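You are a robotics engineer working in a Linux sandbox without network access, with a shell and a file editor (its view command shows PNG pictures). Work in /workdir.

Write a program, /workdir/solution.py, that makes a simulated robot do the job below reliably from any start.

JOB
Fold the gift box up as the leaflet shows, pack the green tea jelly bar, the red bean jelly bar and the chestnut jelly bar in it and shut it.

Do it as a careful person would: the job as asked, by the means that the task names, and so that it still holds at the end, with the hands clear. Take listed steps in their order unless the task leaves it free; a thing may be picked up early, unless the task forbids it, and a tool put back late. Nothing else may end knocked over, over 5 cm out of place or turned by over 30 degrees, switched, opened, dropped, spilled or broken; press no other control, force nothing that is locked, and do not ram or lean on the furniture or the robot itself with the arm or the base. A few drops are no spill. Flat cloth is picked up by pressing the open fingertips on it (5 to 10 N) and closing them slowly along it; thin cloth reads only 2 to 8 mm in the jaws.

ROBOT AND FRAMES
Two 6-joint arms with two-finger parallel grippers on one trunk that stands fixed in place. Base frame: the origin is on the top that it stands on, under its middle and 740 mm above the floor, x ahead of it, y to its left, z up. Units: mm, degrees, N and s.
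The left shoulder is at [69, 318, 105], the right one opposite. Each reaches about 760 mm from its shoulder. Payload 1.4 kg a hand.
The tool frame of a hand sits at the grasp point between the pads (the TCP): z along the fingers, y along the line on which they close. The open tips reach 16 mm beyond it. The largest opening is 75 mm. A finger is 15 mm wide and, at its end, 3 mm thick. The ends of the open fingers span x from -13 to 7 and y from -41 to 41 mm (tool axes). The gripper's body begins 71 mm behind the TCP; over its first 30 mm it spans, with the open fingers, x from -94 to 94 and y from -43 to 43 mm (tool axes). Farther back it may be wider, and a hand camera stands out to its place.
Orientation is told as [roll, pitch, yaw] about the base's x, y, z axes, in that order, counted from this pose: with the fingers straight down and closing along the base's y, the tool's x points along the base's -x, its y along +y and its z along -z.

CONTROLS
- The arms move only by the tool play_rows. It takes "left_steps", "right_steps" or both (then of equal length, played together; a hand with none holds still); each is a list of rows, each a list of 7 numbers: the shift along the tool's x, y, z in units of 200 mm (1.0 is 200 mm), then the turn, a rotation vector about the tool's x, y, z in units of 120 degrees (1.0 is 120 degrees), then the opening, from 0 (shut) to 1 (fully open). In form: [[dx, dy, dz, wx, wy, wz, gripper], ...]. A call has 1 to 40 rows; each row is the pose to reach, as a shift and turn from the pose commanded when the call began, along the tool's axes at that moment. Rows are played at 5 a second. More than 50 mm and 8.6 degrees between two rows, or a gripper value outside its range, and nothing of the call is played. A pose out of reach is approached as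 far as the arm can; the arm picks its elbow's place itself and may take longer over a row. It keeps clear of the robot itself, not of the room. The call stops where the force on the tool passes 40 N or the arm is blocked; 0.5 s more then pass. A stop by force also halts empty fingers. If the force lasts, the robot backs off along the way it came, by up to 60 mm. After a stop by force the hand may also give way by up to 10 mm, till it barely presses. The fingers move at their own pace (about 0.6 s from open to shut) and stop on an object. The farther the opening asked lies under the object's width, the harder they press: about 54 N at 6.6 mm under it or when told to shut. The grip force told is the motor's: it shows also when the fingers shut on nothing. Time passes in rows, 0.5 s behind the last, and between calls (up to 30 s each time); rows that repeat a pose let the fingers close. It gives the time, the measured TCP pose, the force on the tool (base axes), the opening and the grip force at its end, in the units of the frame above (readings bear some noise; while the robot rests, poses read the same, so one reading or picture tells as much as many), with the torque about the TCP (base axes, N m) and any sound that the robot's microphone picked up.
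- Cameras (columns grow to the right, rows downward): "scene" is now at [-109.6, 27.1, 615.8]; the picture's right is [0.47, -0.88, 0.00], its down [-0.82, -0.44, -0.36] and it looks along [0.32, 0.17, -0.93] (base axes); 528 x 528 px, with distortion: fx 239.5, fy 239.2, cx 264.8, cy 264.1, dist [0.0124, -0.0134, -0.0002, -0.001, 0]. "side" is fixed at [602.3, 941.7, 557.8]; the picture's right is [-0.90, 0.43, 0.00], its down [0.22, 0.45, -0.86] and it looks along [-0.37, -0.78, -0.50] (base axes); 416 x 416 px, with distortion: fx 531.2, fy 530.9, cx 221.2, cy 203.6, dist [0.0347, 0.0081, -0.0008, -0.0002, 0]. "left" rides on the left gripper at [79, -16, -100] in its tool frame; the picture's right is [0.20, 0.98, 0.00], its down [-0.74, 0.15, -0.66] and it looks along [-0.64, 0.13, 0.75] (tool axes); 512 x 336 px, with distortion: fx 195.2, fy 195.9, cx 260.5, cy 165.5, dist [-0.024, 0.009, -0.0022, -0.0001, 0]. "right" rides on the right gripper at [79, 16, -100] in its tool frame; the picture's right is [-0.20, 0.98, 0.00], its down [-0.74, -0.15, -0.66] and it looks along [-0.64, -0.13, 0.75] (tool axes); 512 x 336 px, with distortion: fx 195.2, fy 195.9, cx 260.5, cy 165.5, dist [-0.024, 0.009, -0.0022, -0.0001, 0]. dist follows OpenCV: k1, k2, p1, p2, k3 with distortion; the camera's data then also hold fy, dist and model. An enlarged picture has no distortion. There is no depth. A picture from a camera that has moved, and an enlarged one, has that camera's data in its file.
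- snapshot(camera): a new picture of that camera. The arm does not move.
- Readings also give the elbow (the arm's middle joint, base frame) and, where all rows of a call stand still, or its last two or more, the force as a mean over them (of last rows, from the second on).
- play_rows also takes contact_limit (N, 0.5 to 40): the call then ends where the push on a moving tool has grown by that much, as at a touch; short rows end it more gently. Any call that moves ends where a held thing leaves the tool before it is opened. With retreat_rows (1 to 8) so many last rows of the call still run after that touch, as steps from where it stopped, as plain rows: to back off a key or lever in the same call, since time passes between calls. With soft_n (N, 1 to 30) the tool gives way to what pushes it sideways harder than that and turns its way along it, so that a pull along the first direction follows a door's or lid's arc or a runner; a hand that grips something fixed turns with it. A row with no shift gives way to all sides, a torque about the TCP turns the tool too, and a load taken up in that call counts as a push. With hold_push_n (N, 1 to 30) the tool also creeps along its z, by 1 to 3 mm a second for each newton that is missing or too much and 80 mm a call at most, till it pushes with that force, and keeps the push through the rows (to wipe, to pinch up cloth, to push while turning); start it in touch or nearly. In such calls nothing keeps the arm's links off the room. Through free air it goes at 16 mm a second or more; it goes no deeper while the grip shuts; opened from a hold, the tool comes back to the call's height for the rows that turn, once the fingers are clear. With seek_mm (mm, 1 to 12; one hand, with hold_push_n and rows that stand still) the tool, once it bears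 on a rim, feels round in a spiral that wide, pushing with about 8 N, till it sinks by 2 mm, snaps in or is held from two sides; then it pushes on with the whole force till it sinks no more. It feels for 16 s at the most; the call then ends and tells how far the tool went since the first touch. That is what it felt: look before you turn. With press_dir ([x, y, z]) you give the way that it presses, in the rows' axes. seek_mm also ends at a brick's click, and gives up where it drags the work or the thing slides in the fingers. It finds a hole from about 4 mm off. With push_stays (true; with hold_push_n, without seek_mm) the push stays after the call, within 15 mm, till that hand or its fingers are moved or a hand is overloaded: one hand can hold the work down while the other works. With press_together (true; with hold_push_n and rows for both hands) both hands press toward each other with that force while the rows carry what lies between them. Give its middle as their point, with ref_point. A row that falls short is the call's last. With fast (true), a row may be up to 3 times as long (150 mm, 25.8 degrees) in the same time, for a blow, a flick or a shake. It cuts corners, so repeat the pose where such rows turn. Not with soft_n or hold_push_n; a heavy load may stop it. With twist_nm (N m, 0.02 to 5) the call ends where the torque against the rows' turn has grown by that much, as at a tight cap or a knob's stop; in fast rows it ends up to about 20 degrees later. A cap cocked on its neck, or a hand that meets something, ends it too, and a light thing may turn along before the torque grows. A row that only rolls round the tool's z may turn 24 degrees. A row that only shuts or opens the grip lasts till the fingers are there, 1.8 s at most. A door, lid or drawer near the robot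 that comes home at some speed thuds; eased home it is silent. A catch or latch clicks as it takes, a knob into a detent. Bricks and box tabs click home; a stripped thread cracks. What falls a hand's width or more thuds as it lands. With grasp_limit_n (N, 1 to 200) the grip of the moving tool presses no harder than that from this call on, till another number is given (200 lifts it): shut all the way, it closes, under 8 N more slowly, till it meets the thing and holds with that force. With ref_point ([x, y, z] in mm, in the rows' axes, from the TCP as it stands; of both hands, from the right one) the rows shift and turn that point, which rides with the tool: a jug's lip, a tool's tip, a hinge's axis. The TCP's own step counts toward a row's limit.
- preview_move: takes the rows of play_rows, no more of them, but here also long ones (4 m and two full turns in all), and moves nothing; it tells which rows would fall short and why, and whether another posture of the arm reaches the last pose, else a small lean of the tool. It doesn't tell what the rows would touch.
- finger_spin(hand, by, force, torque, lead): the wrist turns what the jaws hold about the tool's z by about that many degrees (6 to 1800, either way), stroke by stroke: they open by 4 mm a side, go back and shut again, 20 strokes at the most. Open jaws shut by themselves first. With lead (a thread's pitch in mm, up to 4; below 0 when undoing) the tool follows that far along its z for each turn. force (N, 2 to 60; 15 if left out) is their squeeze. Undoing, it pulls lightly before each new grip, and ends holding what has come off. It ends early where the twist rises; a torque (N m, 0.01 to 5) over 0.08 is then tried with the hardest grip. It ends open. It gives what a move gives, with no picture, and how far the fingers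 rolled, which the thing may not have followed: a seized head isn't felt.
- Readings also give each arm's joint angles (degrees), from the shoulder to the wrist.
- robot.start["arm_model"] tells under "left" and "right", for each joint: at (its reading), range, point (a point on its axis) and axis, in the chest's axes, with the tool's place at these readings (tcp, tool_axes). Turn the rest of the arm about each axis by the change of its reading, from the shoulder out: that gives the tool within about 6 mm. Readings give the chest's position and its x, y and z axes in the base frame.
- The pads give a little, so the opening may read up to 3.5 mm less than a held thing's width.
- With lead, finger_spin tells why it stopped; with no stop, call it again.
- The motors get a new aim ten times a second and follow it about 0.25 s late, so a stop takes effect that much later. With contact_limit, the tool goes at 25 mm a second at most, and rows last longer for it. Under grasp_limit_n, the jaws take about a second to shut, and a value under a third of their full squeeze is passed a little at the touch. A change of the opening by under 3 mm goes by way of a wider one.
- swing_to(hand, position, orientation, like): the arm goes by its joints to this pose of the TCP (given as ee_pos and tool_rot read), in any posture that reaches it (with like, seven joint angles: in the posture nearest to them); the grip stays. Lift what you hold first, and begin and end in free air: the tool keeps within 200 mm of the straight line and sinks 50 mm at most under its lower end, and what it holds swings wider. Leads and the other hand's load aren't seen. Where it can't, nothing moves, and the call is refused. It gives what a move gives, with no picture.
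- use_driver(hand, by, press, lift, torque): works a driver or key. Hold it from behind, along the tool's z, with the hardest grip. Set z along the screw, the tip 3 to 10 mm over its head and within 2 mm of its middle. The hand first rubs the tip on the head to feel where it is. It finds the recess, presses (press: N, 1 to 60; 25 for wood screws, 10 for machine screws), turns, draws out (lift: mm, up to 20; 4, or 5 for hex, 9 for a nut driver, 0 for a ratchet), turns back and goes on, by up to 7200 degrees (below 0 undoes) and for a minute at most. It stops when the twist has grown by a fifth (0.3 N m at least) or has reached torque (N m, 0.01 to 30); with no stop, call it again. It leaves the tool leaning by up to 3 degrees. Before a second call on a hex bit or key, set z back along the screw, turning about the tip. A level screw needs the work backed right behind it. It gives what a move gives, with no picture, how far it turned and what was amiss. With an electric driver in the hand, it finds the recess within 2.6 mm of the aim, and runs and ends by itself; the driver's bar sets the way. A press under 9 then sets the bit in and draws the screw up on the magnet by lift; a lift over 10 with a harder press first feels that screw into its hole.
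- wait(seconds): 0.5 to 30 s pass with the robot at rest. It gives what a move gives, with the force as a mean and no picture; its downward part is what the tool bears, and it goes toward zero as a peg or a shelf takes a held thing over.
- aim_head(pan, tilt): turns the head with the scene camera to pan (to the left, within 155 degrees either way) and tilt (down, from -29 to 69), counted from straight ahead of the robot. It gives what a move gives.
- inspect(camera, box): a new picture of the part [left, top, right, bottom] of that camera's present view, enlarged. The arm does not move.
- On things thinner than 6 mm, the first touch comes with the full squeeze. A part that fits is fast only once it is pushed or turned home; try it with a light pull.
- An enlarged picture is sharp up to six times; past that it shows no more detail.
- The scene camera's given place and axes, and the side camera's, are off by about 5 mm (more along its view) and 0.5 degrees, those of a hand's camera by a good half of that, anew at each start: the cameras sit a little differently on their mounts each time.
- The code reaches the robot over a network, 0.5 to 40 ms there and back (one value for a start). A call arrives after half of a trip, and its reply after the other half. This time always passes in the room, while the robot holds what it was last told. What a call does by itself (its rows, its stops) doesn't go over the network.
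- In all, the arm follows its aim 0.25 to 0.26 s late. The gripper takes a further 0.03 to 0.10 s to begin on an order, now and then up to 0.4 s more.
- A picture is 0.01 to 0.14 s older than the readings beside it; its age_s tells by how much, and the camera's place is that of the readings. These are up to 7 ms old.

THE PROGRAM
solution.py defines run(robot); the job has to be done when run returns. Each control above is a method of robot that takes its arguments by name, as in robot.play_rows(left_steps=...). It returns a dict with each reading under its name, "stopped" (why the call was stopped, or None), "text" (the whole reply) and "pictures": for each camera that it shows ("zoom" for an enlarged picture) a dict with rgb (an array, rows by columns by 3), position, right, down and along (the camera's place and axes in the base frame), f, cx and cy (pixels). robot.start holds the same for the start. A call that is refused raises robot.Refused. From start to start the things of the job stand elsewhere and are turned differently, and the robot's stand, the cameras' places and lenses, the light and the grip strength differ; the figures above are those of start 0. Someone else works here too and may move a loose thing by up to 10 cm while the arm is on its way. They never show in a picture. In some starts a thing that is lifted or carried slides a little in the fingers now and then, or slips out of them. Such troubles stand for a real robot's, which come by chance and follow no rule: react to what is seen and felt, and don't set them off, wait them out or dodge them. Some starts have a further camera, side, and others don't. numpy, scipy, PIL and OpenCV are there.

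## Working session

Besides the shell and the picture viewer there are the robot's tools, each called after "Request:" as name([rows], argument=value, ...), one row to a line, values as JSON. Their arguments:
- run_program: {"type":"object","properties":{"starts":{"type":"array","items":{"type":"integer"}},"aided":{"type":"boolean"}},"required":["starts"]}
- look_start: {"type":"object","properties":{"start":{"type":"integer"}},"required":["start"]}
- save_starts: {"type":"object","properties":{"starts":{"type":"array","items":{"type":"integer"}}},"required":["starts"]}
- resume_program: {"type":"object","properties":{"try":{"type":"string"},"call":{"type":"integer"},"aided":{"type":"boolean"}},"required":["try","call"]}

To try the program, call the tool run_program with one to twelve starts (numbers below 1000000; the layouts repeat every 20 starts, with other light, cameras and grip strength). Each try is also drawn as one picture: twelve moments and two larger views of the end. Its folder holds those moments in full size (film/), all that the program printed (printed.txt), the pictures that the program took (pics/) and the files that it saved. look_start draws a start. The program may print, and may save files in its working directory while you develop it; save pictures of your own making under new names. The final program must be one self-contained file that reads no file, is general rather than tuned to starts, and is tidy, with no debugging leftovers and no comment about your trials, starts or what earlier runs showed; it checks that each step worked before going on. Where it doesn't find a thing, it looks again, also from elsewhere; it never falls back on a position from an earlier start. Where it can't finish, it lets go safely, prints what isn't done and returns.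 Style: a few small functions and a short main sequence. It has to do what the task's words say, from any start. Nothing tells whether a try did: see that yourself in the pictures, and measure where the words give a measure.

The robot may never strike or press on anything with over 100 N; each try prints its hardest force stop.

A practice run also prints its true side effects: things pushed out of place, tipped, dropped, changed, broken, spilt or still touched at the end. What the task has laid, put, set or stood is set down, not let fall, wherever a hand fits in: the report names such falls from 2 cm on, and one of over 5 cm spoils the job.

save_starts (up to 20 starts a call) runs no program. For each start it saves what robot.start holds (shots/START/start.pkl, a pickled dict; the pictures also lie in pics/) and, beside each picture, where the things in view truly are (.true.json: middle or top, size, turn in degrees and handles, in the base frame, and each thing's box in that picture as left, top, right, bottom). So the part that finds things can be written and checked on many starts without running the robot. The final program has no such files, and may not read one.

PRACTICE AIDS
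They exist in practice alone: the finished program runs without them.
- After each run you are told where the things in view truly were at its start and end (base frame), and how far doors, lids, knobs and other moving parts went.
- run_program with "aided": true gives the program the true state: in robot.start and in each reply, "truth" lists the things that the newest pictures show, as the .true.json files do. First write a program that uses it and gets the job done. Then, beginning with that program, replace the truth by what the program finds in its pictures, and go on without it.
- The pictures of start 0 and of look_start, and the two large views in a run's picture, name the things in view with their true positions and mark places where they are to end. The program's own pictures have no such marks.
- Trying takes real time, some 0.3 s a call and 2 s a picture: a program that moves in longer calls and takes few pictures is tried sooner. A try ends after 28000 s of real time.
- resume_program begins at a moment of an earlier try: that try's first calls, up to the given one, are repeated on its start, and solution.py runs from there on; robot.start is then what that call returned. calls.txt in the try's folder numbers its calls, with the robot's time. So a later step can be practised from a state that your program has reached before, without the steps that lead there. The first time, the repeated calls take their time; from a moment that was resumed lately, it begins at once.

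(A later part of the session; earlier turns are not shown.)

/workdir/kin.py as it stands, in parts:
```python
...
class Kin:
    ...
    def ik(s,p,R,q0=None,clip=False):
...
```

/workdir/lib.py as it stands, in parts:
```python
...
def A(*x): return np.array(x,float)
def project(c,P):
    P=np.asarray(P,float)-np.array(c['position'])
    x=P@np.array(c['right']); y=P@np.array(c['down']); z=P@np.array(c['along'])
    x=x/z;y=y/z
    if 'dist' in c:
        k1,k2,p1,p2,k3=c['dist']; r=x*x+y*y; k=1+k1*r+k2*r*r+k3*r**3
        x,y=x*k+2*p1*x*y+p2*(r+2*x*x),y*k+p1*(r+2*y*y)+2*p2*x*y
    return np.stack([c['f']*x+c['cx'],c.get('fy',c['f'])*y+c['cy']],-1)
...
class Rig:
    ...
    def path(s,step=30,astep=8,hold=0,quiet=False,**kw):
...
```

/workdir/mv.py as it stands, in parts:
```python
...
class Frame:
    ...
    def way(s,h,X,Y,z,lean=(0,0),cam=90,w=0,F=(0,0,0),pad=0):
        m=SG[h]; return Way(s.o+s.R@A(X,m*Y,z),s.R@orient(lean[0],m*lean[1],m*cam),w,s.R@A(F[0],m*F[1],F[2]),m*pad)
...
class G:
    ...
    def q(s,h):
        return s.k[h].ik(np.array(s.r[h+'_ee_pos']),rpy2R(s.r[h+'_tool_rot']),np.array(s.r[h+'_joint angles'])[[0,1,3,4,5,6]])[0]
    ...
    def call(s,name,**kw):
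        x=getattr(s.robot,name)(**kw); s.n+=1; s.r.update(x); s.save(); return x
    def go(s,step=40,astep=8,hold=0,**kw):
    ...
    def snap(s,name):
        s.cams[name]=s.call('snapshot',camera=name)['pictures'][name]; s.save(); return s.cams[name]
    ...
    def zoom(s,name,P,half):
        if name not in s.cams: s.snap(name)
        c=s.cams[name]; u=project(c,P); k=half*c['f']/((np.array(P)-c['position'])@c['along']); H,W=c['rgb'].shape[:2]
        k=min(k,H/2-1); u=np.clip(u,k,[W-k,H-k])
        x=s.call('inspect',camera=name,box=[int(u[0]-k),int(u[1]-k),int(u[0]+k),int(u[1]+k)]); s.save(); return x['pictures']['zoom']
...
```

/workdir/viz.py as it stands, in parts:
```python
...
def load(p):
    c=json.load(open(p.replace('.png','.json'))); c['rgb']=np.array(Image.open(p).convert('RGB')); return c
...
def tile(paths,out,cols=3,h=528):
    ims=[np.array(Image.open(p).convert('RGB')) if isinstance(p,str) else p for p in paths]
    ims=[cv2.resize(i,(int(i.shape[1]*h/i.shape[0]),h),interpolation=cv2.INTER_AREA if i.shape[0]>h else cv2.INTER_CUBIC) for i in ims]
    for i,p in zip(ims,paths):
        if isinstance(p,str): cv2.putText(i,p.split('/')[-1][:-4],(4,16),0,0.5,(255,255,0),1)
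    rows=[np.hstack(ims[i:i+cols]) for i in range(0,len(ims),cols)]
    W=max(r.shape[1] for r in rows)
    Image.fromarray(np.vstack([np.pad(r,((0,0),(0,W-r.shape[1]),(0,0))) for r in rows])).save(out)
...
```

```bash
cd /workdir; cat kin.py boxm.py fit.py t2.py dry.py chk.py grip.py viz.py; cat solution.py; ls runs | tail -5; ls shots/0 shots/0/pics
```

```text
import numpy as np
from scipy.spatial.transform import Rotation as Rot
J=[0,1,3,4,5,6]
def skew(a): return np.array([[0,-a[2],a[1]],[a[2],0,-a[0]],[-a[1],a[0],0]])
class Kin:
    def __init__(s,start,h):
        m=start['arm_model'][h]; c=np.array(start['chest position'])
        s.at=np.array(m['at'])[J]; s.ax=np.array(m['axis'])[J]; s.ax/=np.linalg.norm(s.ax,axis=1)[:,None]
        s.pt=np.array(m['point'])[J]+c; s.rng=np.array(m['range'])[J]
        s.p0=np.array(m['tcp'])+c; s.R0=Rot.from_matrix(np.array(m['tool_axes']).T).as_matrix()
        s.K=[skew(a) for a in s.ax]; s.K2=[k@k for k in s.K]
    def fk(s,q,full=False):
        R=np.eye(3); t=np.zeros(3); A=[];P=[];Fr=[]
        for i in range(6):
            A.append(R@s.ax[i]); P.append(R@s.pt[i]+t)
            a=np.radians(q[i]-s.at[i]); Q=np.eye(3)+np.sin(a)*s.K[i]+(1-np.cos(a))*s.K2[i]
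            t=t+R@(s.pt[i]-Q@s.pt[i]); R=R@Q; Fr.append((R,t))
        p=R@s.p0+t; Rt=R@s.R0
        return (p,Rt,np.array(A),np.array(P),Fr) if full else (p,Rt)
    def jac(s,q):
        p,R,A,P,_=s.fk(q,True)
        return p,R,np.vstack([np.cross(A,p-P).T,A.T])
    def ik(s,p,R,q0=None,clip=False):
        q=np.array(s.at if q0 is None else q0,float)
        for it in range(60):
            pc,Rc,Jm=s.jac(q)
            e=np.r_[p-pc,200*Rot.from_matrix(R@Rc.T).as_rotvec()]
            if np.linalg.norm(e)<0.05: break
            Jm[3:]*=200
            d=np.degrees(np.linalg.solve(Jm.T@Jm+25*np.eye(6),Jm.T@e))
            q=q+d*min(1,20/np.abs(d).max())
            if clip: q=np.clip(q,s.rng[:,0],s.rng[:,1])
        return q,np.linalg.norm(e)
    def margin(s,q): return np.minimum(q-s.rng[:,0],s.rng[:,1]-q)
import numpy as np
from lib import rv
def mirror(P): return [(u,-v) for u,v in P]
# flat outline of each panel in the box frame (u toward front wall, v left); hinge point, hinge axis (+ = folding up), parent
def panels():
    P={}
    P['base']=(None,None,None,[(56,95.5),(-56,95.5),(-56,-95.5),(56,-95.5)])
    P['front']=('base',(56,0),(0,-1),[(56,93),(107.5,93),(107.5,10.5),(100,7.5),(97,0),(100,-7.5),(107.5,-10.5),(107.5,-93),(56,-93)])
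    P['back']=('base',(-56,0),(0,1),[(-56,93),(-107.5,93),(-107.5,-93),(-56,-93)])
    P['lid']=('back',(-107.5,0),(0,1),[(-107.5,88),(-216,88),(-216,-88),(-107.5,-88)])
    P['tuck']=('lid',(-216,0),(0,1),[(-216,83),(-241,83),(-252,80),(-260,72),(-263,61),(-263,-61),(-260,-72),(-252,-80),(-241,-83),(-216,-83)])
    for n,s in (('L',1),('R',-1)):
        f=lambda Q:[(u,s*v) for u,v in Q]
        P['fear'+n]=('front',(0,93*s),(s,0),f([(58,93),(58,141),(62,144.5),(90.5,144.5),(104,120),(106,93)]))
        P['bear'+n]=('back',(0,93*s),(s,0),f([(-58,93),(-58,141),(-62,144.5),(-90.5,144.5),(-104,120),(-106,93)]))
        P['outer'+n]=('base',(0,95.5*s),(s,0),f([(56.5,95.5),(56.5,147),(-56.5,147),(-56.5,95.5)]))
        P['top'+n]=('outer'+n,(0,147*s),(s,0),f([(54,147),(53.7,152),(-53.7,152),(-54,147)]))
        P['inner'+n]=('top'+n,(0,152*s),(s,0),f([(53.7,152),(51,202),(-51,202),(-53.7,152)]))
        P['wing'+n]=('lid',(0,88*s),(s,0),f([(-109.5,88),(-110.5,94),(-114,101),(-121,109),(-131,117),(-143,124.5),(-155,131),(-196,131),(-212,88)]))
    return P
PAN=panels()
def frames(ang):
    F={}
    for n,(par,pt,ax,_) in PAN.items():
        if par is None: F[n]=(np.eye(3),np.zeros(3)); continue
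        R,t=F[par]; Q=rv(np.array([*ax,0.])*ang.get(n,0)); p=np.array([*pt,1.])
        F[n]=(R@Q,t+R@(p-Q@p))
    return F
def outlines(ang,x,y,yaw,z=2.):
    Rb=rv([0,0,yaw]); c=np.array([x,y,0.])
    return {n:(np.array([[u,v,z] for u,v in PAN[n][3]])@R.T+t)@Rb.T+c for n,(R,t) in frames(ang).items()}
import numpy as np, cv2
from lib import *
from boxm import PAN
from scipy.ndimage import gaussian_filter1d
SLOTS=[[(su*u,sv*v) for u,v in ((17.5,88.7),(41,88.7),(41,92.7),(17.5,92.7))] for su in(1,-1) for sv in (1,-1)]
def flat_edges(step=4):
    polys=[np.float32(p[3]) for p in PAN.values()]
    def card(q): return any(cv2.pointPolygonTest(p,(float(q[0]),float(q[1])),False)>=0 for p in polys) and not any(cv2.pointPolygonTest(np.float32(s),(float(q[0]),float(q[1])),False)>=0 for s in SLOTS)
    P=[];N=[]
    for poly in polys+[np.float32(s) for s in SLOTS]:
        for a,b in zip(poly,np.roll(poly,-1,0)):
            L=np.linalg.norm(b-a); n=max(1,int(L/step)); t=(b-a)/L; m=A(-t[1],t[0])
            for k in range(n):
                q=a+(b-a)*(k+.5)/n
                i,o=card(q+m*2.8),card(q-m*2.8)
                if i!=o: P.append([*q,1.8]); N.append([*(m if i else -m),0])
    return np.array(P),np.array(N)
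FP,FN=flat_edges()
def chroma(rgb):
    x=np.log(rgb.astype(np.float32)+6)
    return (x[...,2]+x[...,1])/2-x[...,0]
def sample(im,px): 
    return cv2.remap(im,px[...,0].astype(np.float32),px[...,1].astype(np.float32),cv2.INTER_LINEAR,borderMode=cv2.BORDER_REPLICATE)
def campose(c): return np.array(c['position'],float),Rot.from_matrix(np.array([c['right'],c['down'],c['along']]).T).as_matrix()
def withpose(c,p,R): return dict(c,position=p,right=R[:,0],down=R[:,1],along=R[:,2])
def edge_px(c,P,N):
    px=project(c,P); T=np.cross(N,[0,0,1.]); t=project(c,P+T*.5)-px; n=np.stack([-t[:,1],t[:,0]],1); n/=np.linalg.norm(n,axis=1)[:,None]+1e-9
    n*=np.sign(((project(c,P+N*.5)-px)*n).sum(1))[:,None]
    H,W=c['rgb'].shape[:2]; d=(P-c['position'])@c['along']
    ok=(d>30)&(d>0.5*np.linalg.norm(P-c['position'],axis=1))&(px>4).all(1)&(px<[W-5,H-5]).all(1)
    return px,n,ok
def fit_cam(c,P,N,center,sr=4.,sp=6.,verbose=False):
    F=chroma(c['rgb']); G=cv2.GaussianBlur(c['rgb'].astype(np.float32).mean(2),(0,0),1); lit=np.float32(G>0.35*np.percentile(G,85))
    p0,R0=campose(c)
    def cam(x): Q=rv(x[:3]); return withpose(c,center+Q@(p0-center)+x[3:],Q@R0)
    Fb=cv2.GaussianBlur(F,(0,0),2.5); best=(-1,None); rng=np.random.default_rng(0)
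    def score(x):
        px,n,ok=edge_px(cam(x),P[::2],N[::2]); a,b=(px+n*3)[None],(px-n*3)[None]
        return (np.clip(sample(Fb,a)-sample(Fb,b),-.05,.1)*sample(lit,a)*sample(lit,b))[0][ok].sum()
    S=np.r_[[sr]*3,[sp]*3]; X=rng.normal(size=(500,6))*S*.8
    for it in range(5):
        sc=np.array([score(x) for x in X]); E=X[np.argsort(-sc)[:12]]
        X=np.vstack([E,E[rng.integers(12,size=150)]+rng.normal(size=(150,6))*S*.3*.7**it])
    x=E[0]; Fs=cv2.GaussianBlur(F,(0,0),.7)
    for R in (6,5,4,3,3,2.5):
        px,n,ok=edge_px(cam(x),P,N); s=np.arange(-R-3,R+3.01,.25)
        Q=px[:,None]+s[None,:,None]*n[:,None]; g=gaussian_filter1d(sample(Fs,Q),3,axis=1,order=1)[:,12:-12]*4
        k=g.argmax(1); w=g.max(1); off=s[12:-12][k]
        ok&=(w>.015)&(k>0)&(k<g.shape[1]-1)&(sample(lit,Q).min(1)>.5)
        tgt=px+off[:,None]*n
        for j in range(3):
            f=lambda x:((project(cam(x),P[ok])-tgt[ok])*n[ok]).sum(1)
            r=f(x); Jm=np.stack([(f(x+e*.01)-r)/.01 for e in np.eye(6)],1); W=np.minimum(w[ok]/.06,1)/(1+(r/(R/5))**2)
            H=Jm.T@(W[:,None]*Jm)+np.diag(1/S**2); x=x-np.linalg.solve(H,Jm.T@(W*r)+x/S**2)
    return x,cam(x),H,ok.sum(),np.median(np.abs(r)),(P[ok],tgt[ok],n[ok],W)
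import pickle; from fit import *; from kin import Kin
np.set_printoptions(precision=2)
st,_=pickle.load(open('cal0.pkl','rb')); out=pickle.load(open('fit0.pkl','rb'))
def grav(k,q):
    p,R,Ax,P,_=k.fk(q,True)
    com=[(1,1.47,(P[1]+P[2])/2),(2,.98,(P[2]+P[3])/2),(3,.47,(P[3]+P[4])/2),(4,.4,(P[4]+P[5])/2),(5,.6,p+R@A(-44,0,-90))]
    return np.array([sum(m*9.81e-3*np.cross(c-P[j],[0,0,-1])@Ax[j] for i,m,c in com if i>=j) for j in range(6)])
for h in HANDS:
    k=Kin(st,h); O=[o for o in out if o[0]==h]
    def design(i,terms):
        _,c,(p,R,q),x,H,_=O[i]; _,_,Jm=k.jac(q); Jq=np.vstack([Jm[3:],np.radians(Jm[:3])]); t=grav(k,q)
        dq=q-O[i-1][2][2]
        cols=[];pr=[]
        for n in terms:
            if n=='off': cols+=list(Jq.T); pr+=[2]*6
            if n=='cam':
                for a in R.T: cols.append(np.r_[a,np.radians(np.cross(a,p-c['position']))]); pr.append(.4)
                for a in R.T: cols.append(np.r_[0,0,0,a]); pr.append(2.5)
            if n=='sag': cols+=list((Jq*t).T[1:5]); pr+=[1]*4
            if n=='lash': cols+=list((Jq*np.tanh(t/.1)).T[1:5]); pr+=[1]*4
            if n=='dir': cols+=list((Jq*np.sign(dq)).T); pr+=[1]*6
            if n=='base':
                for a in np.eye(3): cols.append(np.r_[0,0,0,a]); pr.append(2)
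            if n=='gain': cols+=list((Jq*(q-[60,10,100,60,90,0])/57).T); pr+=[1]*6
        return np.array(cols).T,np.array(pr),x,np.linalg.inv(np.linalg.inv(H)+np.diag([.05]*3+[.3]*3)**2)
    for terms in (['off','cam'],['off','cam','sag'],['off','cam','sag','lash'],['off','cam','sag','dir'],['off','cam','sag','base'],['off','cam','sag','gain'],['off','cam','sag','lash','dir','gain','base']):
        Ds=[design(i,terms) for i in range(len(O))]
        Hh=sum(M.T@W@M for M,_,_,W in Ds)+np.diag(1/Ds[0][1]**2); th=np.linalg.solve(Hh,sum(M.T@W@x for M,_,x,W in Ds))
        res=np.array([x-M@th for M,_,x,_ in Ds]); print(h,terms,'rms',np.sqrt((res**2).mean(0)),'\n     ',th[:6],th[6:12],th[12:])
print([grav(k,o[2][2]) for o in O[:6]])
"""dry run: python3 dry.py [x y yaw] -> warns about joint limits / self collision along the commanded rows"""
import sys,pickle,re,runpy,inspect,io,contextlib,os
import numpy as np
from lib import *
from kin import Kin
SG={'left':1,'right':-1}
def seg(P,a,b): t=np.clip((P-a)@(b-a)/((b-a)@(b-a)),0,1); return np.linalg.norm(P-a-t*(b-a))
def margins(K,q):
    """smallest margins: joints (deg), camera-own base (mm), arm-arm (mm)"""
    out={}; P={}
    for h in q:
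        p,R,_,J,_=K[h].fk(q[h],True); c=p+R@A(88,-16*SG[h],-112); m=K[h].margin(q[h])
        out[f'{h[0]}J{m.argmin()+1}']=m.min()*2; out[h[0]+'elbow']=2*(165-q[h][2]); out[h[0]+'cam']=min(seg(c,J[1],J[2])-70,np.linalg.norm(c-(60,300*SG[h],70))-98)
        out[h[0]+'pole']=np.linalg.norm(c[:2])-70
        P[h]=np.array([p+R@A(-44,0,z) for z in (-86,-140,-185)]+[J[3],J[4]]+[c])
    D=np.linalg.norm(P['left'][:,None]-P['right'],axis=-1); D[5]+=30; D[:,5]+=30; out['arms%d%d'%np.unravel_index(D.argmin(),D.shape)]=D.min()-110
    return out
class Fake:
    class Refused(Exception): pass
    def __init__(s,box,cmd=None,start=0):
        s.start=pickle.load(open(f'/workdir/shots/{start}/start.pkl','rb')); s.K={h:Kin(s.start,h) for h in SG}; s.box=box; s.t=0; s.n=0
        s.q={h:np.array(s.start[h+'_joint angles'])[[0,1,3,4,5,6]] for h in SG}; s.w={h:75. for h in SG}
        s.c={h:(np.array(s.start[h+'_ee_pos']),rpy2R(s.start[h+'_tool_rot'])) for h in SG}
        if cmd:
            s.c=dict(cmd)
            for h in SG: s.q[h]=s.K[h].ik(*cmd[h],A(-30*SG[h],20,110,50,60,0))[0]
        s.start.update(s.reply())
    def reply(s):
        r=dict(stopped=None,text='',clock=s.t,truth=[dict(name='gift box',centre=[*s.box[:2],1],yaw=s.box[2]+90,tilt=0)])
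        for h in SG: r.update({h+'_ee_pos':s.c[h][0],h+'_tool_rot':R2rpy(s.c[h][1]),h+'_joint angles':np.insert(s.q[h],2,0),h+'_force':[0,0,0],h+'_gripper_width':s.w[h]})
        return r
    def play_rows(s,**kw):
        c0=dict(s.c); n=len(kw.get('left_steps') or kw['right_steps']); worst={}
        for i in range(n):
            for h in SG:
                if kw.get(h+'_steps'):
                    r=np.array(kw[h+'_steps'][i]); p,R=c0[h]; s.c[h]=(p+R@r[:3]*200,R@rv(r[3:6]*120)); s.w[h]=r[6]*75
                    s.q[h],e=s.K[h].ik(*s.c[h],s.q[h])
                    if e>1: worst[h+'IK']=(-e,i)
            for k,v in margins(s.K,s.q).items():
                if v<worst.get(k,(3,))[0]: worst[k]=(round(v),i+1)
        s.t+=n*.2+.5; s.n+=1
        if worst: print('WARN',[f'{f.function}:{f.lineno}' for f in inspect.stack()[3:5]],n,'rows',worst,file=sys.stderr)
        return s.reply()
    def wait(s,seconds): s.t+=seconds; return s.reply()
    def aim_head(s,**k): return s.reply()
    def snapshot(s,camera): return dict(pictures={camera:s.start['pictures'][camera]})
    def inspect(s,camera,box): return dict(pictures={'zoom':s.start['pictures'][camera]})
if __name__=='__main__':
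    box=[float(x) for x in sys.argv[1:4]] or [270,0,180]
    m=re.search(r"at=\('(\d+)',(\d+)\)",open('solution.py').read())
    f=Fake(box,pickle.load(open(f'runs/{m[1]}_start0/st{m[2]}.pkl','rb'))[0] if m else None)
    run=runpy.run_path('solution.py')['run']; os.makedirs('tmp/dry',exist_ok=True); os.chdir('tmp/dry')
    with contextlib.redirect_stdout(io.StringIO()): run(f)
    print('sim s',round(f.t),'calls',f.n)
"""offline clearance check: gripper cloud against card panels. Work frame: X toward lid, box yaw = frame yaw+180"""
from mv import *
import boxm, grip, cv2
st=pickle.load(open('/workdir/shots/0/start.pkl','rb')); K={h:Kin(st,h) for h in (L,R)}
def polydist(P,poly):
    poly=np.array(poly,float); a=poly; b=np.roll(poly,-1,0); d=b-a
    t=np.clip(((P[:,None]-a)*d).sum(-1)/(d*d).sum(-1),0,1); D=np.linalg.norm(P[:,None]-a-t[...,None]*d,axis=-1).min(1)
    c=((a[:,1]>P[:,1:2])!=(b[:,1]>P[:,1:2]))&(P[:,:1]<a[:,0]+(P[:,1:2]-a[:,1])*d[:,0]/np.where(d[:,1]==0,1e-9,d[:,1]))
    return np.where(c.sum(1)%2,0,D)
def pts(h,w):
    C={n:(P-w.t)@w.R.T+w.p for n,P in grip.cloud(h,w.w).items()}
    q,e=K[h].ik(w.p-w.R@w.t,w.R,A(-50*SG[h],40,90,60,90,0))
    J=K[h].fk(q,True)[3]
    return C,q,e,J
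def check(tag,ways,ang,B,turned=True,lim=8,skip=6):
    Rb=Rz(B.yaw+180*turned); F=boxm.frames(ang); out=[]; CC={}
    for h,w in ways.items():
        C,q,e,J=pts(h,w); CC[h]=C; m=K[h].margin(q)
        out.append(f'{h[0]} q{q.round()}'+(' IKFAIL' if e>1 or m.min()<3 else ''))
        for n,P in C.items():
            P=P[np.linalg.norm(P-w.p,axis=1)>skip+8]
            T=P[P[:,0]<335]
            if len(T) and T[:,2].min()<3: out.append(f'{n}-table {T[:,2].min():.0f}')
            Q=(P-B.o)@Rb
            for pn,(Rp,t) in F.items():
                X=(Q-t)@Rp; near=np.abs(X[:,2]-1)<lim+1
                if near.any():
                    d=np.hypot(polydist(X[near,:2],boxm.PAN[pn][3]),X[near,2]-1)-1
                    if d.min()<lim: out.append(f'{n}-{pn} {d.min():.0f}')
    if len(ways)==2:
        from scipy.spatial import cKDTree
        a=np.vstack(list(CC[L].values())); b=np.vstack(list(CC[R].values())); out.append(f'hands {cKDTree(a).query(b)[0].min():.0f}')
    print(tag,*out,sep=' | ')
def clear(h,w,ang,B,skip=()):
    Rb=Rz(B.yaw+180); F=boxm.frames(ang); C=grip_cache(h,round(w.w))
    P=(C-w.t)@w.R.T+w.p; P=P[np.linalg.norm(P-w.p,axis=1)>16]; best=(99,'')
    T=P[P[:,0]<335]
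    if len(T): best=min(best,(T[:,2].min(),'table'))
    Q=(P-B.o)@Rb
    for pn,(Rp,t) in F.items():
        if pn in skip: continue
        X=(Q-t)@Rp; near=np.abs(X[:,2]-1)<best[0]+1
        if near.any(): best=min(best,((np.hypot(polydist(X[near,:2],boxm.PAN[pn][3]),X[near,2]-1)-1).min(),pn))
    return best
import functools
@functools.cache
def grip_cache(h,w): return np.vstack(list(grip.cloud(h,w).values()))[::2]
def margin(h,w):
    q,e=K[h].ik(w.p-w.R@w.t,w.R,A(-50*SG[h],40,90,60,90,0)); return -9 if e>1 else K[h].margin(q).min()
def table(tag,h,f,ang,B,skip,lxs=(-40,-30,-20,-10,0,10),lys=(0,15,30,45,55)):
    print(tag,'lx:',lxs)
    for ly in lys:
        row=[]
        for lx in lxs:
            w=f((lx,ly)); d,n=clear(h,w,ang,B,skip); row.append(f"{d:3.0f}{n[:5]:5s}"+('!' if margin(h,w)<4 else ' '))
        print('  ly',f'{ly:2d}',*row)
def dp(cost,As,grid,maxd):
    """widest path through orientation grid; cost(a,o)->clearance"""
    import itertools
    O=np.array(list(itertools.product(*grid)),float); C=np.array([[cost(a,o) for o in O] for a in As])
    D=np.abs(O[:,None]-O); ok=(D<=maxd).all(-1); pen=D.sum(-1)*.02
    S=np.exp(-C/5)*20; V=S[0]; back=[]
    for c in S[1:]:
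        M=np.where(ok,V[None]+pen,1e9); back.append(M.argmin(1)); V=M.min(1)+c
    i=V.argmin(); path=[i]
    for b in back[::-1]: i=b[i]; path.append(i)
    for a,i,c in zip(As,path[::-1],C): print(a,O[i],round(c[i],1),'best here',O[c.argmax()],round(c.max(),1))
def selfm(h,w):
    c=w.p+w.R@(A(88,-16*SG[h],-112)-w.t); q,e=K[h].ik(w.p-w.R@w.t,w.R,A(-30*SG[h],20,110,50,60,0))
    return -9 if e>1 else min((np.linalg.norm(c[:2]-(60,300*SG[h]))-92)*.7,2*K[h].margin(q).min(),2*(170-q[2]))
import numpy as np
def boxpts(x,y,z,d=6):
    g=[np.linspace(a,b,max(2,int(abs(b-a)/d)+1)) for a,b in (x,y,z)]
    P=np.stack(np.meshgrid(*g,indexing='ij'),-1); m=np.zeros(P.shape[:3],bool); m[[0,-1]]=1; m[:,[0,-1]]=1; m[:,:,[0,-1]]=1
    return P[m]
def cloud(h,w=0):
    """named point sets in the tool frame (TCP origin)"""
    C={}
    for n,s in (('f+',1),('f-',-1)):
        P=[]
        for z in np.arange(16,-72,-3.):
            x0=np.interp(-z,[-16,20,45,55,71],[-10,-42,-75,-92,-92]); t=np.interp(-z,[-16,50,71],[3,24,24]); x1=np.interp(-z,[-16,0,71],[4,6,6])
            P.append(boxpts((x0,x1),(s*w/2,s*(w/2+t)),(z,z),4))
        C[n]=np.vstack(P)
    C['body']=boxpts((-94,4),(-43,43),(-101,-71))
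    a=np.linspace(0,6.28,30); C['motor']=np.vstack([np.c_[-44+31*np.cos(a),31*np.sin(a),a*0+z] for z in np.arange(-101,-230,-8)])
    y=-16 if h=='left' else 16
    C['cam']=np.vstack([boxpts((72,104),(y-15,y+15),(-128,-96)),boxpts((-10,75),(y-6,y+6),(-130,-112))])
    return C
import numpy as np, json, cv2, sys, glob
from PIL import Image
def load(p):
    c=json.load(open(p.replace('.png','.json'))); c['rgb']=np.array(Image.open(p).convert('RGB')); return c
def project(c,P):
    P=np.asarray(P,float)-np.array(c['position'])
    x=P@np.array(c['right']); y=P@np.array(c['down']); z=P@np.array(c['along'])
    x=x/z;y=y/z
    if 'dist' in c:
        k1,k2,p1,p2,k3=c['dist']; r=x*x+y*y; k=1+k1*r+k2*r*r+k3*r**3
        x,y=x*k+2*p1*x*y+p2*(r+2*x*x),y*k+p1*(r+2*y*y)+2*p2*x*y
    return np.stack([c['f']*x+c['cx'],c.get('fy',c['f'])*y+c['cy']],-1)
def tile(paths,out,cols=3,h=528):
    ims=[np.array(Image.open(p).convert('RGB')) if isinstance(p,str) else p for p in paths]
    ims=[cv2.resize(i,(int(i.shape[1]*h/i.shape[0]),h),interpolation=cv2.INTER_AREA if i.shape[0]>h else cv2.INTER_CUBIC) for i in ims]
    for i,p in zip(ims,paths):
        if isinstance(p,str): cv2.putText(i,p.split('/')[-1][:-4],(4,16),0,0.5,(255,255,0),1)
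    rows=[np.hstack(ims[i:i+cols]) for i in range(0,len(ims),cols)]
    W=max(r.shape[1] for r in rows)
    Image.fromarray(np.vstack([np.pad(r,((0,0),(0,W-r.shape[1]),(0,0))) for r in rows])).save(out)
if __name__=='__main__':
    d=sorted(glob.glob('runs/*'))[-1] if sys.argv[1]=='last' else glob.glob('runs/'+sys.argv[1]+'*')[0]
    cols=int(sys.argv[2]); h=int(sys.argv[3])
    ps=[p for p in sorted(glob.glob(d+'/pics/*.png')) if '/000_' not in p]
    if len(sys.argv)>4: ps=eval('ps['+sys.argv[4]+']')
    print(d,len(ps)); tile(ps,'tmp/a.png',cols,h)
def overlay(c,polys,k=2,col=(255,0,255)):
    im=cv2.resize(c['rgb'],None,fx=k,fy=k,interpolation=cv2.INTER_CUBIC)
    for P in polys:
        Q=np.vstack([np.linspace(P[i],P[(i+1)%len(P)],6) for i in range(len(P))])
        if (((Q-c['position'])@np.array(c['along']))<10).any(): continue
        cv2.polylines(im,[np.int32((project(c,Q)*k+(k-1)/2)*16)],True,col,1,cv2.LINE_AA,4)
    return im
import sys; sys.path.insert(0,'/workdir')
from steps import *
def run(robot):
    g=G(robot,at=('058',196)); g.snap('scene'); B=g.tbox(); shut(g,L,-23)
055_start0
056_start0
057_start0
058_start0
059_start0
shots/0:
pics
start.pkl

shots/0/pics:
000_left.json
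000_left.png
000_left.true.json
000_right.json
000_right.png
000_right.true.json
000_scene.json
000_scene.png
000_scene.true.json
000_side.json
000_side.png
000_side.true.json
```

View /workdir/start0/pics/000_scene.png

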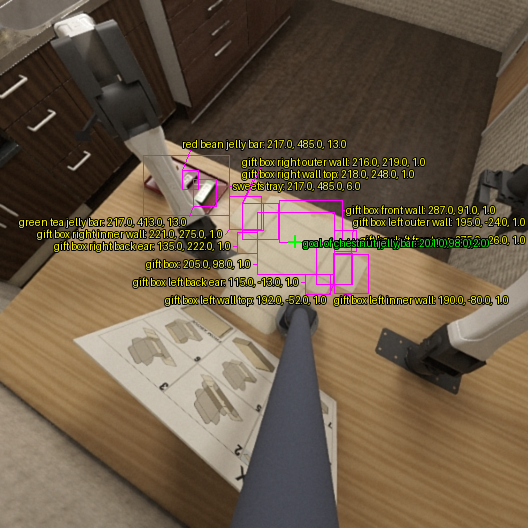

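```bash
cd /workdir; cat shots/0/pics/000_scene.true.json | head -c 3000; echo; cat shots/0/pics/000_scene.json; python3 -c "
import pickle
s=pickle.load(open('shots/3/start.pkl','rb'))
print(s.keys()); print(s['text']); print({k:(v.keys()) for k,v in s['pictures'].items()})"
```

```text
{"time_s": 0.0, "things": [{"name": "gift box", "centre": [205.0, 98.0, 1.0], "size": [191.0, 112.0, 2.0], "yaw": 85.0, "tilt": 0, "foot_top_z": [0.0, 2.0], "box": [257, 212, 334, 274]}, {"name": "green tea jelly bar", "centre": [217.0, 413.0, 13.0], "size": [82.0, 30.0, 18.0], "yaw": 3.0, "tilt": 0, "foot_top_z": [4.0, 22.0], "box": [193, 179, 216, 206]}, {"name": "gift box inside", "top": [201.0, 98.0, 2.0], "size": [152.0, 86.0], "yaw": 85.0}, {"name": "red bean jelly bar", "centre": [217.0, 485.0, 13.0], "size": [82.0, 30.0, 18.0], "yaw": -4.0, "tilt": 0, "foot_top_z": [4.0, 22.0], "box": [182, 170, 198, 189]}, {"name": "chestnut jelly bar", "centre": [217.0, 557.0, 13.0], "size": [82.0, 30.0, 18.0], "yaw": 2.0, "tilt": 0, "foot_top_z": [4.0, 22.0]}, {"name": "sweets tray", "centre": [217.0, 485.0, 6.0], "size": [140.0, 240.0, 12.0], "yaw": 0.0, "tilt": 0, "foot_top_z": [0.0, 12.0], "box": [143, 155, 229, 215]}, {"name": "gift box left front ear", "centre": [275.0, -26.0, 1.0], "handles": [[270.0, -46.0, 1.0]], "moves": "turns", "axis": [-1.0, 0.09, 0.0], "pivot": [280.0, -2.0, 1.0], "now": -0.0, "shut_open": [90.0, 0.0], "box": [334, 230, 356, 251]}, {"name": "gift box left inner wall", "centre": [190.0, -80.0, 1.0], "handles": [[189.0, -97.0, 1.0]], "moves": "turns", "axis": [-1.0, 0.09, 0.0], "pivot": [192.0, -54.0, 1.0], "now": 0.0, "shut_open": [90.0, 0.0], "box": [334, 254, 368, 293]}, {"name": "gift box left wall top", "centre": [192.0, -52.0, 1.0], "moves": "turns", "axis":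 [-1.0, 0.09, 0.0], "pivot": [193.0, -49.0, 1.0], "now": 0.0, "shut_open": [90.0, 0.0], "box": [333, 253, 352, 284]}, {"name": "gift box left outer wall", "centre": [195.0, -24.0, 1.0], "moves": "turns", "axis": [-1.0, 0.09, 0.0], "pivot": [197.0, 2.0, 1.0], "now": -0.0, "shut_open": [90.0, 0.0], "box": [316, 243, 351, 284]}, {"name": "gift box right inner wall", "centre": [221.0, 275.0, 1.0], "handles": [[222.0, 293.0, 1.0]], "moves": "turns", "axis": [1.0, -0.09, 0.0], "pivot": [218.0, 250.0, 1.0], "now": 0.0, "shut_open": [90.0, 0.0], "box": [229, 196, 261, 229]}, {"name": "gift box right wall top", "centre": [218.0, 248.0, 1.0], "moves": "turns", "axis": [1.0, -0.09, 0.0], "pivot": [218.0, 245.0, 1.0], "now": 0.0, "shut_open": [90.0, 0.0], "box": [242, 203, 263, 230]}, {"name": "gift box left back ear", "centre": [115.0, -13.0, 1.0], "handles": [[117.0, -32.0, 1.0]], "moves": "turns", "axis": [-1.0, 0.09, 0.0], "pivot": [115.0, 12.0, 1.0], "now": 0.0, "shut_open": [90.0, 0.0], "box": [305, 274, 330, 294]}, {"name": "gift box front wall", "centre": [287.0, 91.0, 1.0], "moves": "turns", "axis": [-0.09, -1.0, 0.0], "pivot": [261.0, 93.0, 1.0], "now": 0.0, "shut_open": [90.0, 0.0], "box": [279, 200, 342, 242]}, {"name": "gift box right outer wall", "centre": [216.0, 219.0, 1.0], "moves": "turns", "axis": [1.0, -0.09, 0.0], "pivot": [214.0, 193.0, 1.0], "now": 0.0, "shut_open": [90.0, 0.0], "box": [242, 203, 278, 239]}, {"name": "gift box right back ear", "centre": [
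{"position": [-109.6, 27.1, 615.8], "right": [0.4735, -0.8808, 0.0], "down": [-0.8209, -0.4414, -0.3624], "along": [0.3192, 0.1716, -0.932], "f": 239.5, "cx": 264.8, "cy": 264.1, "fy": 239.2, "dist": [0.0124, -0.0134, -0.0002, -0.001, 0], "model": "radial", "age_s": 0.04}dict_keys(['stopped', 'text', 'clock', 'left_ee_pos', 'left_tool_rot', 'left_force', 'left_moment', 'left_gripper_width', 'left_grip_force', 'left_joint angles', 'left_elbow', 'right_ee_pos', 'right_tool_rot', 'right_force', 'right_moment', 'right_gripper_width', 'right_grip_force', 'right_joint angles', 'right_elbow', 'chest position', 'chest axes', 'head pan, tilt', 'pictures', 'arm_model'])
clock: 0.0
left_ee_pos: [397.4, 295.9, 113.7]
left_tool_rot: [-0.5, 1.2, 0.0]
left_force: [0.1, 0.3, 0.3]
left_moment: [-0.01, 0.01, -0.01]
left_gripper_width: 75.0
left_grip_force: 0.0
left_joint angles: [0.4, 25.7, 0.0, 75.8, 79.7, 89.5, 0.4]
left_elbow: [194.0, 299.0, 342.9]
right_ee_pos: [396.0, -295.6, 121.0]
right_tool_rot: [0.4, 2.2, -0.3]
right_force: [0.2, 0.2, -0.8]
right_moment: [-0.03, 0.01, 0.04]
right_gripper_width: 75.0
right_grip_force: 0.1
right_joint angles: [0.4, 26.4, 0.0, 73.2, 82.5, 89.5, 0.7]
right_elbow: [198.0, -299.1, 341.0]
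chest position: [0.1, 0.1, 104.9]
chest axes: [[1.0, 0.0, 0.0], [0.0, 1.0, 0.0], [0.0, 0.0, 1.0]]
head pan, tilt: [41.8, 56.5]
{'scene': dict_keys(['position', 'right', 'down', 'along', 'f', 'cx', 'cy', 'fy', 'dist', 'model', 'age_s', 'rgb']), 'right': dict_keys(['position', 'right', 'down', 'along', 'f', 'cx', 'cy', 'fy', 'dist', 'model', 'age_s', 'rgb']), 'left': dict_keys(['position', 'right', 'down', 'along', 'f', 'cx', 'cy', 'fy', 'dist', 'model', 'age_s', 'rgb']), 'side': dict_keys(['position', 'right', 'down', 'along', 'f', 'cx', 'cy', 'fy', 'dist', 'model', 'age_s', 'rgb'])}
```

```bash
cd /workdir; cat > t10.py <<'E'
import pickle,json,cv2,numpy as np
from lib import project
from viz import tile
ims=[]
for n in range(20):
    s=pickle.load(open(f'shots/{n}/start.pkl','rb')); c=s['pictures']['scene']
    xs=np.arange(480,-120,-3.); ys=np.arange(760,-440,-3.)
    P=np.stack([*np.meshgrid(xs,ys,indexing='ij'),np.zeros((len(xs),len(ys)))],-1)
    px=project(c,P).astype(np.float32)
    im=cv2.remap(c['rgb'],px[...,0],px[...,1],cv2.INTER_CUBIC)
    for x in (335,): im[int((480-x)/3),::4]=(0,255,255)
    cv2.putText(im,str(n)+(' S' if 'side' in s['pictures'] else ''),(4,16),0,.5,(255,255,0),1)
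    ims.append(im); print(n,s['head pan, tilt'],s['left_ee_pos'],s['right_ee_pos'],s['chest position'],c['f'],c['rgb'].shape,s['pictures']['left']['f'],s['pictures']['left']['rgb'].shape)
tile(ims,'tmp/a.png',4,200)
E
python3 t10.py
```

```text
0 [28.3, 68.8] [189.7, 630.3, 111.1] [398.9, -296.1, 119.2] [-0.0, -0.1, 104.9] 239.5 (528, 528, 3) 195.2 (336, 512, 3)
1 [40.7, 60.2] [396.3, 296.4, 111.4] [398.6, -296.1, 117.7] [0.1, -0.1, 105.0] 245.5 (528, 528, 3) 195.2 (336, 512, 3)
2 [31.1, 68.8] [397.2, 296.3, 112.4] [398.4, -296.1, 119.0] [0.0, -0.0, 105.0] 229.4 (528, 528, 3) 195.2 (336, 512, 3)
3 [41.8, 56.5] [397.4, 295.9, 113.7] [396.0, -295.6, 121.0] [0.1, 0.1, 104.9] 232.9 (528, 528, 3) 195.2 (336, 512, 3)
4 [33.5, 59.6] [398.2, 296.4, 112.2] [398.5, -296.2, 118.9] [0.1, -0.1, 104.9] 254.5 (528, 528, 3) 195.2 (336, 512, 3)
5 [39.5, 58.5] [186.2, 628.2, 115.8] [398.2, -296.6, 119.2] [-0.1, -0.1, 105.2] 258.9 (528, 528, 3) 195.2 (336, 512, 3)
6 [28.2, 56.0] [398.3, 296.4, 112.1] [398.1, -295.7, 119.2] [0.1, 0.0, 104.7] 264.7 (528, 528, 3) 195.2 (336, 512, 3)
7 [40.9, 59.4] [187.5, 631.0, 111.4] [398.3, -296.1, 119.3] [-0.0, 0.2, 104.7] 233.8 (528, 528, 3) 195.2 (336, 512, 3)
8 [36.7, 68.8] [396.9, 296.7, 122.6] [395.3, -297.2, 124.3] [-0.0, 0.1, 104.9] 233.8 (528, 528, 3) 195.2 (336, 512, 3)
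9 [42.8, 62.3] [397.3, 296.3, 130.8] [396.6, -296.3, 126.4] [0.1, -0.0, 105.2] 256.5 (528, 528, 3) 195.2 (336, 512, 3)
10 [33.0, 63.3] [186.7, 630.2, 108.7] [399.1, -295.9, 116.8] [-0.0, -0.0, 105.0] 259.8 (528, 528, 3) 195.2 (336, 512, 3)
11 [34.1, 60.7] [399.7, 296.8, 101.5] [398.7, -295.7, 118.4] [-0.0, -0.0, 104.8] 228.8 (528, 528, 3) 195.2 (336, 512, 3)
12 [30.4, 63.1] [398.3, 296.8, 114.4] [396.5, -296.1, 121.8] [0.0, 0.1, 104.9] 267.3 (528, 528, 3) 195.2 (336, 512, 3)
13 [39.6, 54.5] [187.4, 630.6, 111.3] [399.1, -296.5, 118.5] [0.0, 0.1, 105.0] 267.0 (528, 528, 3) 195.2 (336, 512, 3)
14 [36.5, 64.8] [397.2, 296.5, 112.4] [399.2, -296.4, 119.1] [0.0, -0.2, 105.1] 257.2 (528, 528, 3) 195.2 (336, 512, 3)
15 [45.0, 57.8] [397.2, 296.8, 111.9] [398.9, -296.0, 119.0] [-0.1, -0.1, 104.9] 257.7 (528, 528, 3) 195.2 (336, 512, 3)
16 [35.5, 52.4] [141.8, 560.2, 163.1] [397.4, -296.7, 126.1] [-0.0, -0.1, 105.0] 238.6 (528, 528, 3) 195.2 (336, 512, 3)
17 [31.6, 59.8] [190.1, 630.7, 110.4] [398.5, -296.5, 119.4] [0.0, -0.2, 105.0] 242.1 (528, 528, 3) 195.2 (336, 512, 3)
18 [36.4, 61.3] [398.2, 296.6, 112.1] [399.2, -296.0, 118.6] [0.1, 0.1, 104.9] 266.2 (528, 528, 3) 195.2 (336, 512, 3)
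19 [4.4, 68.8] [396.9, 296.5, 116.6] [397.7, -296.3, 123.1] [0.1, -0.1, 104.9] 265.3 (528, 528, 3) 195.2 (336, 512, 3)
```

View /workdir/tmp/a.png

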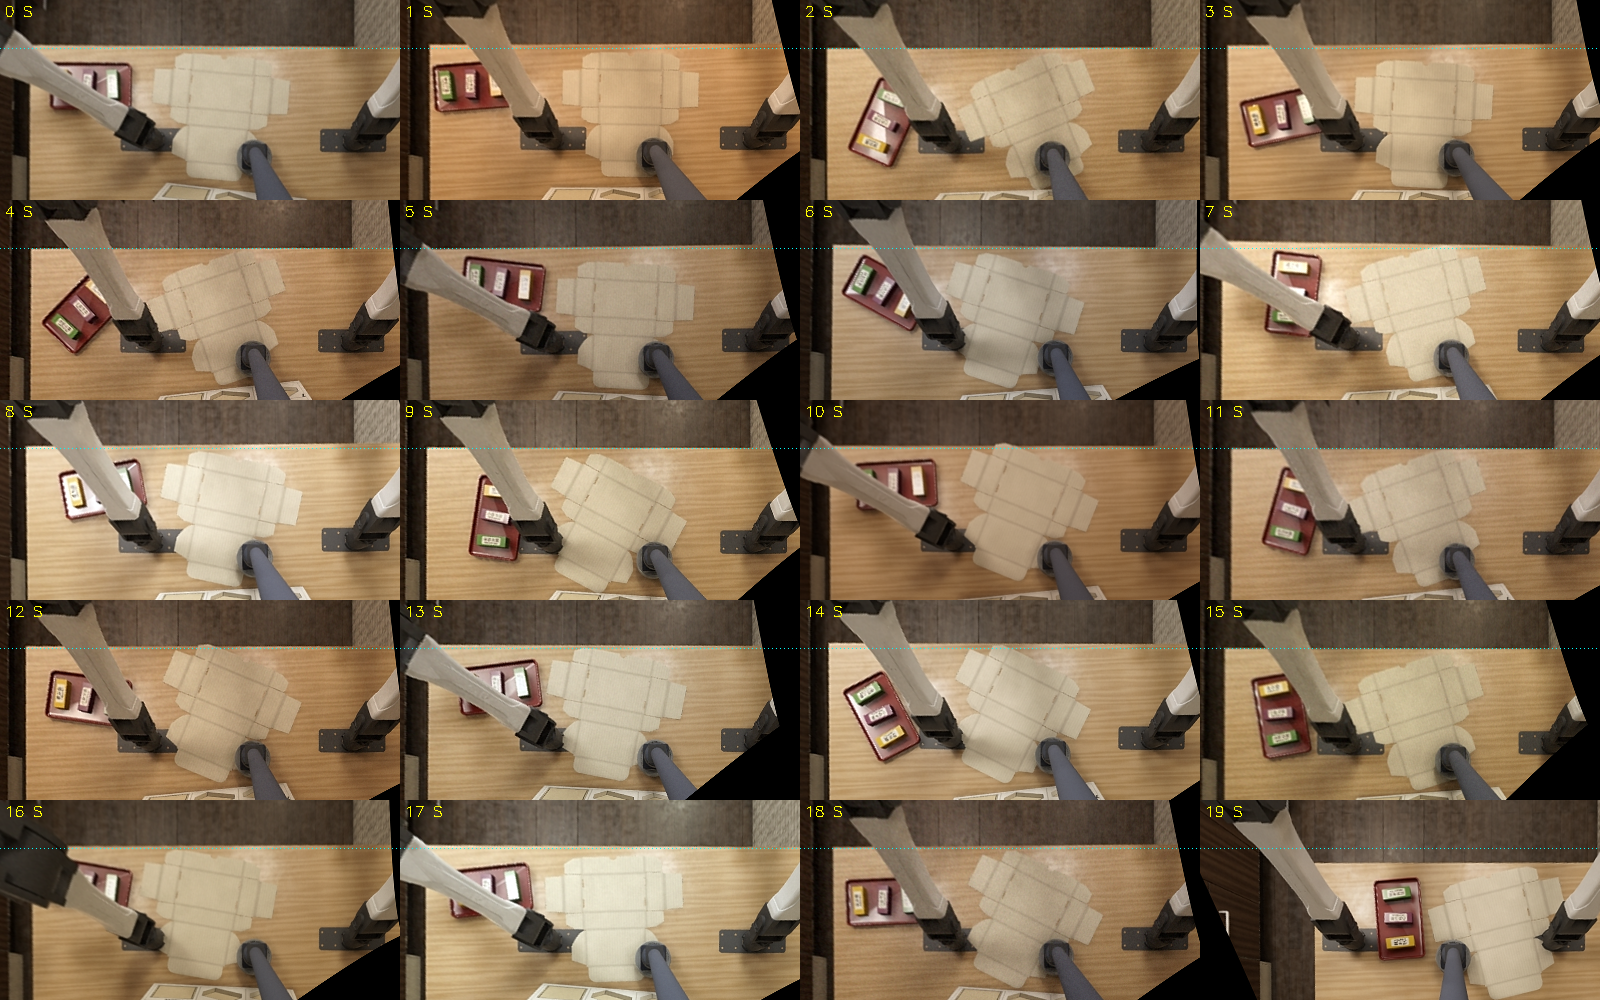

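```bash
cd /workdir; cat runs/031_start0/solution.py; cat runs/041_start0/solution.py; cat > solution.py <<'E'
import sys; sys.path.insert(0,'/workdir')
from steps import *
POSES=[(-20,110,90,(0,10),180),(-30,110,80,(0,50),180),(-40,110,90,(-25,40),170),(0,110,80,(0,45),90),(-30,120,90,(-25,15),90),(10,120,90,(0,5),30),(20,110,70,(15,30),70),(0,120,60,(10,55),130),(0,120,50,(0,20),90),(-20,110,90,(0,10),180)]
def run(robot):
    g=G(robot,off={L:np.zeros(6),R:np.zeros(6)}); g.k={h:Kin(robot.start,h) for h in (L,R)}; B=Frame(240,0,0); D=[]
    g.call('aim_head',pan=0,tilt=69)
    g.go(**{h:[B.way(h,110,330,105,(0,0),180)] for h in (L,R)})
    g.snap('scene'); D.append(('scene',g.cams['scene'])); t=g.T()['giftbox']
    D.append(('zoom',g.zoom('scene',A(*t['centre'])-A(30,0,0),290)))
    for P in POSES:
        g.go(**{h:[B.way(h,*P)] for h in (L,R)})
        for h in (L,R): D.append((h,g.snap(h),g.q(h),g.k[h].ik(*g.cmd[h],g.q(h))[0],np.array(g.r[h+'_force'])))
    T=[]
    for h in (L,R):
        o=OTHER[h]; g.go(**{o:[B.way(o,60,250,100,(0,10),150)]})
        for lean,cam in (((0,0),90),((0,50),180),((-25,20),90)):
            W=lambda z,F=0: Frame(*t['centre'][:2],0).way(h,25,0,z,lean,cam,F=(0,0,-F))
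            g.go(**{h:[W(40)]}); q0=g.q(h); g.go(**{h:[W(-12)]},step=8,hold=1); T.append((h,lean,cam,g.q(h),g.k[h].ik(*g.cmd[h],g.q(h))[0],np.array(g.r[h+'_force']))); g.go(**{h:[W(40)]})
        g.go(**{h:[B.way(h,60,250,100,(0,10),150)]})
    pickle.dump(({k:v for k,v in robot.start.items() if k!='pictures'},t,D,T),open('cal.pkl','wb'))
E
python3 dry.py 200 100 0
```

```text
import sys; sys.path.insert(0,'/workdir')
from steps import *
def run(robot):
    g=G(robot,at=('030',26)); g.call('inspect',camera='scene',box=[200,120,300,220]); B=g.tbox(); g.rep('s',R,L)
    w=g.way[R]
    g.go(right=[w.but((8,0,8),F=(0,0,0)),w.but((30,0,20),F=(0,0,0)),w.but((60,0,25),F=(0,0,0))],step=12); g.rep('rest',R)
    release(g,L,40); park(g,R); 
    g.call('aim_head',pan=0,tilt=69); g.snap('scene'); look(g)
    a=tyaw(g); print(a)
    carry(g,L,a,(235,0,112),90); look(g); a=tyaw(g); print(a); a=(a[0],a[1],(a[2]-112+90)%180-90+112)
    F=Frame(*a)
    g.go(left=[Way(g.way[L].p,F.R@orient(0,0,c),36) for c in (30,-30,-90)])
    carry(g,L,a,(240,0,180),-90); g.tbox(); park(g,L); look(g); look(g,'side'); g.rep('end')
import sys; sys.path.insert(0,'/workdir')
from steps import *
def run(robot):
    g=G(robot,at=('030',26)); g.call('inspect',camera='scene',box=[200,120,300,220]); B=g.tbox()
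    g.call('wait',seconds=14); g.rep('s',R,L)
    w=g.way[R]
    g.go(right=[w.but((8,0,8),F=(0,0,0)),w.but((30,0,20),F=(0,0,0)),w.but((60,0,25),F=(0,0,0))],step=12); g.rep('rest',R)
    release(g,L,40); park(g,R); 
    g.call('aim_head',pan=0,tilt=69); g.snap('scene')
    a=tyaw(g)
    carry(g,L,a,(235,0,112),90); look(g); a=tyaw(g); a=(a[0],a[1],(a[2]-112+90)%180-90+112)
    F=Frame(*a)
    g.go(left=[Way(g.way[L].p,F.R@orient(0,0,c),36) for c in (30,-30,-90)])
    carry(g,L,a,(240,0,180),-90); g.tbox(); park(g,L,R); look(g); g.rep('turned'); back(g)
    release(g,L,85); B=g.tbox()
    a=(*B.o[:2],B.yaw+180); carry(g,L,a,(272,0,180),-90,-35); look(g); g.tbox()
    hold2(g,L,150,24,(-15,30))
    ears(g,R); release(g,L); look(g); g.tbox(); park(g,L); hold2(g,R,160,24,(-15,30)); ears(g,L); release(g,R,85); g.rep('end'); look(g); g.tbox()
    park(g,L); hold2(g,R); g.rep('hold',R); restore(g,L); side(g,L)
sim s 68 calls 33
```

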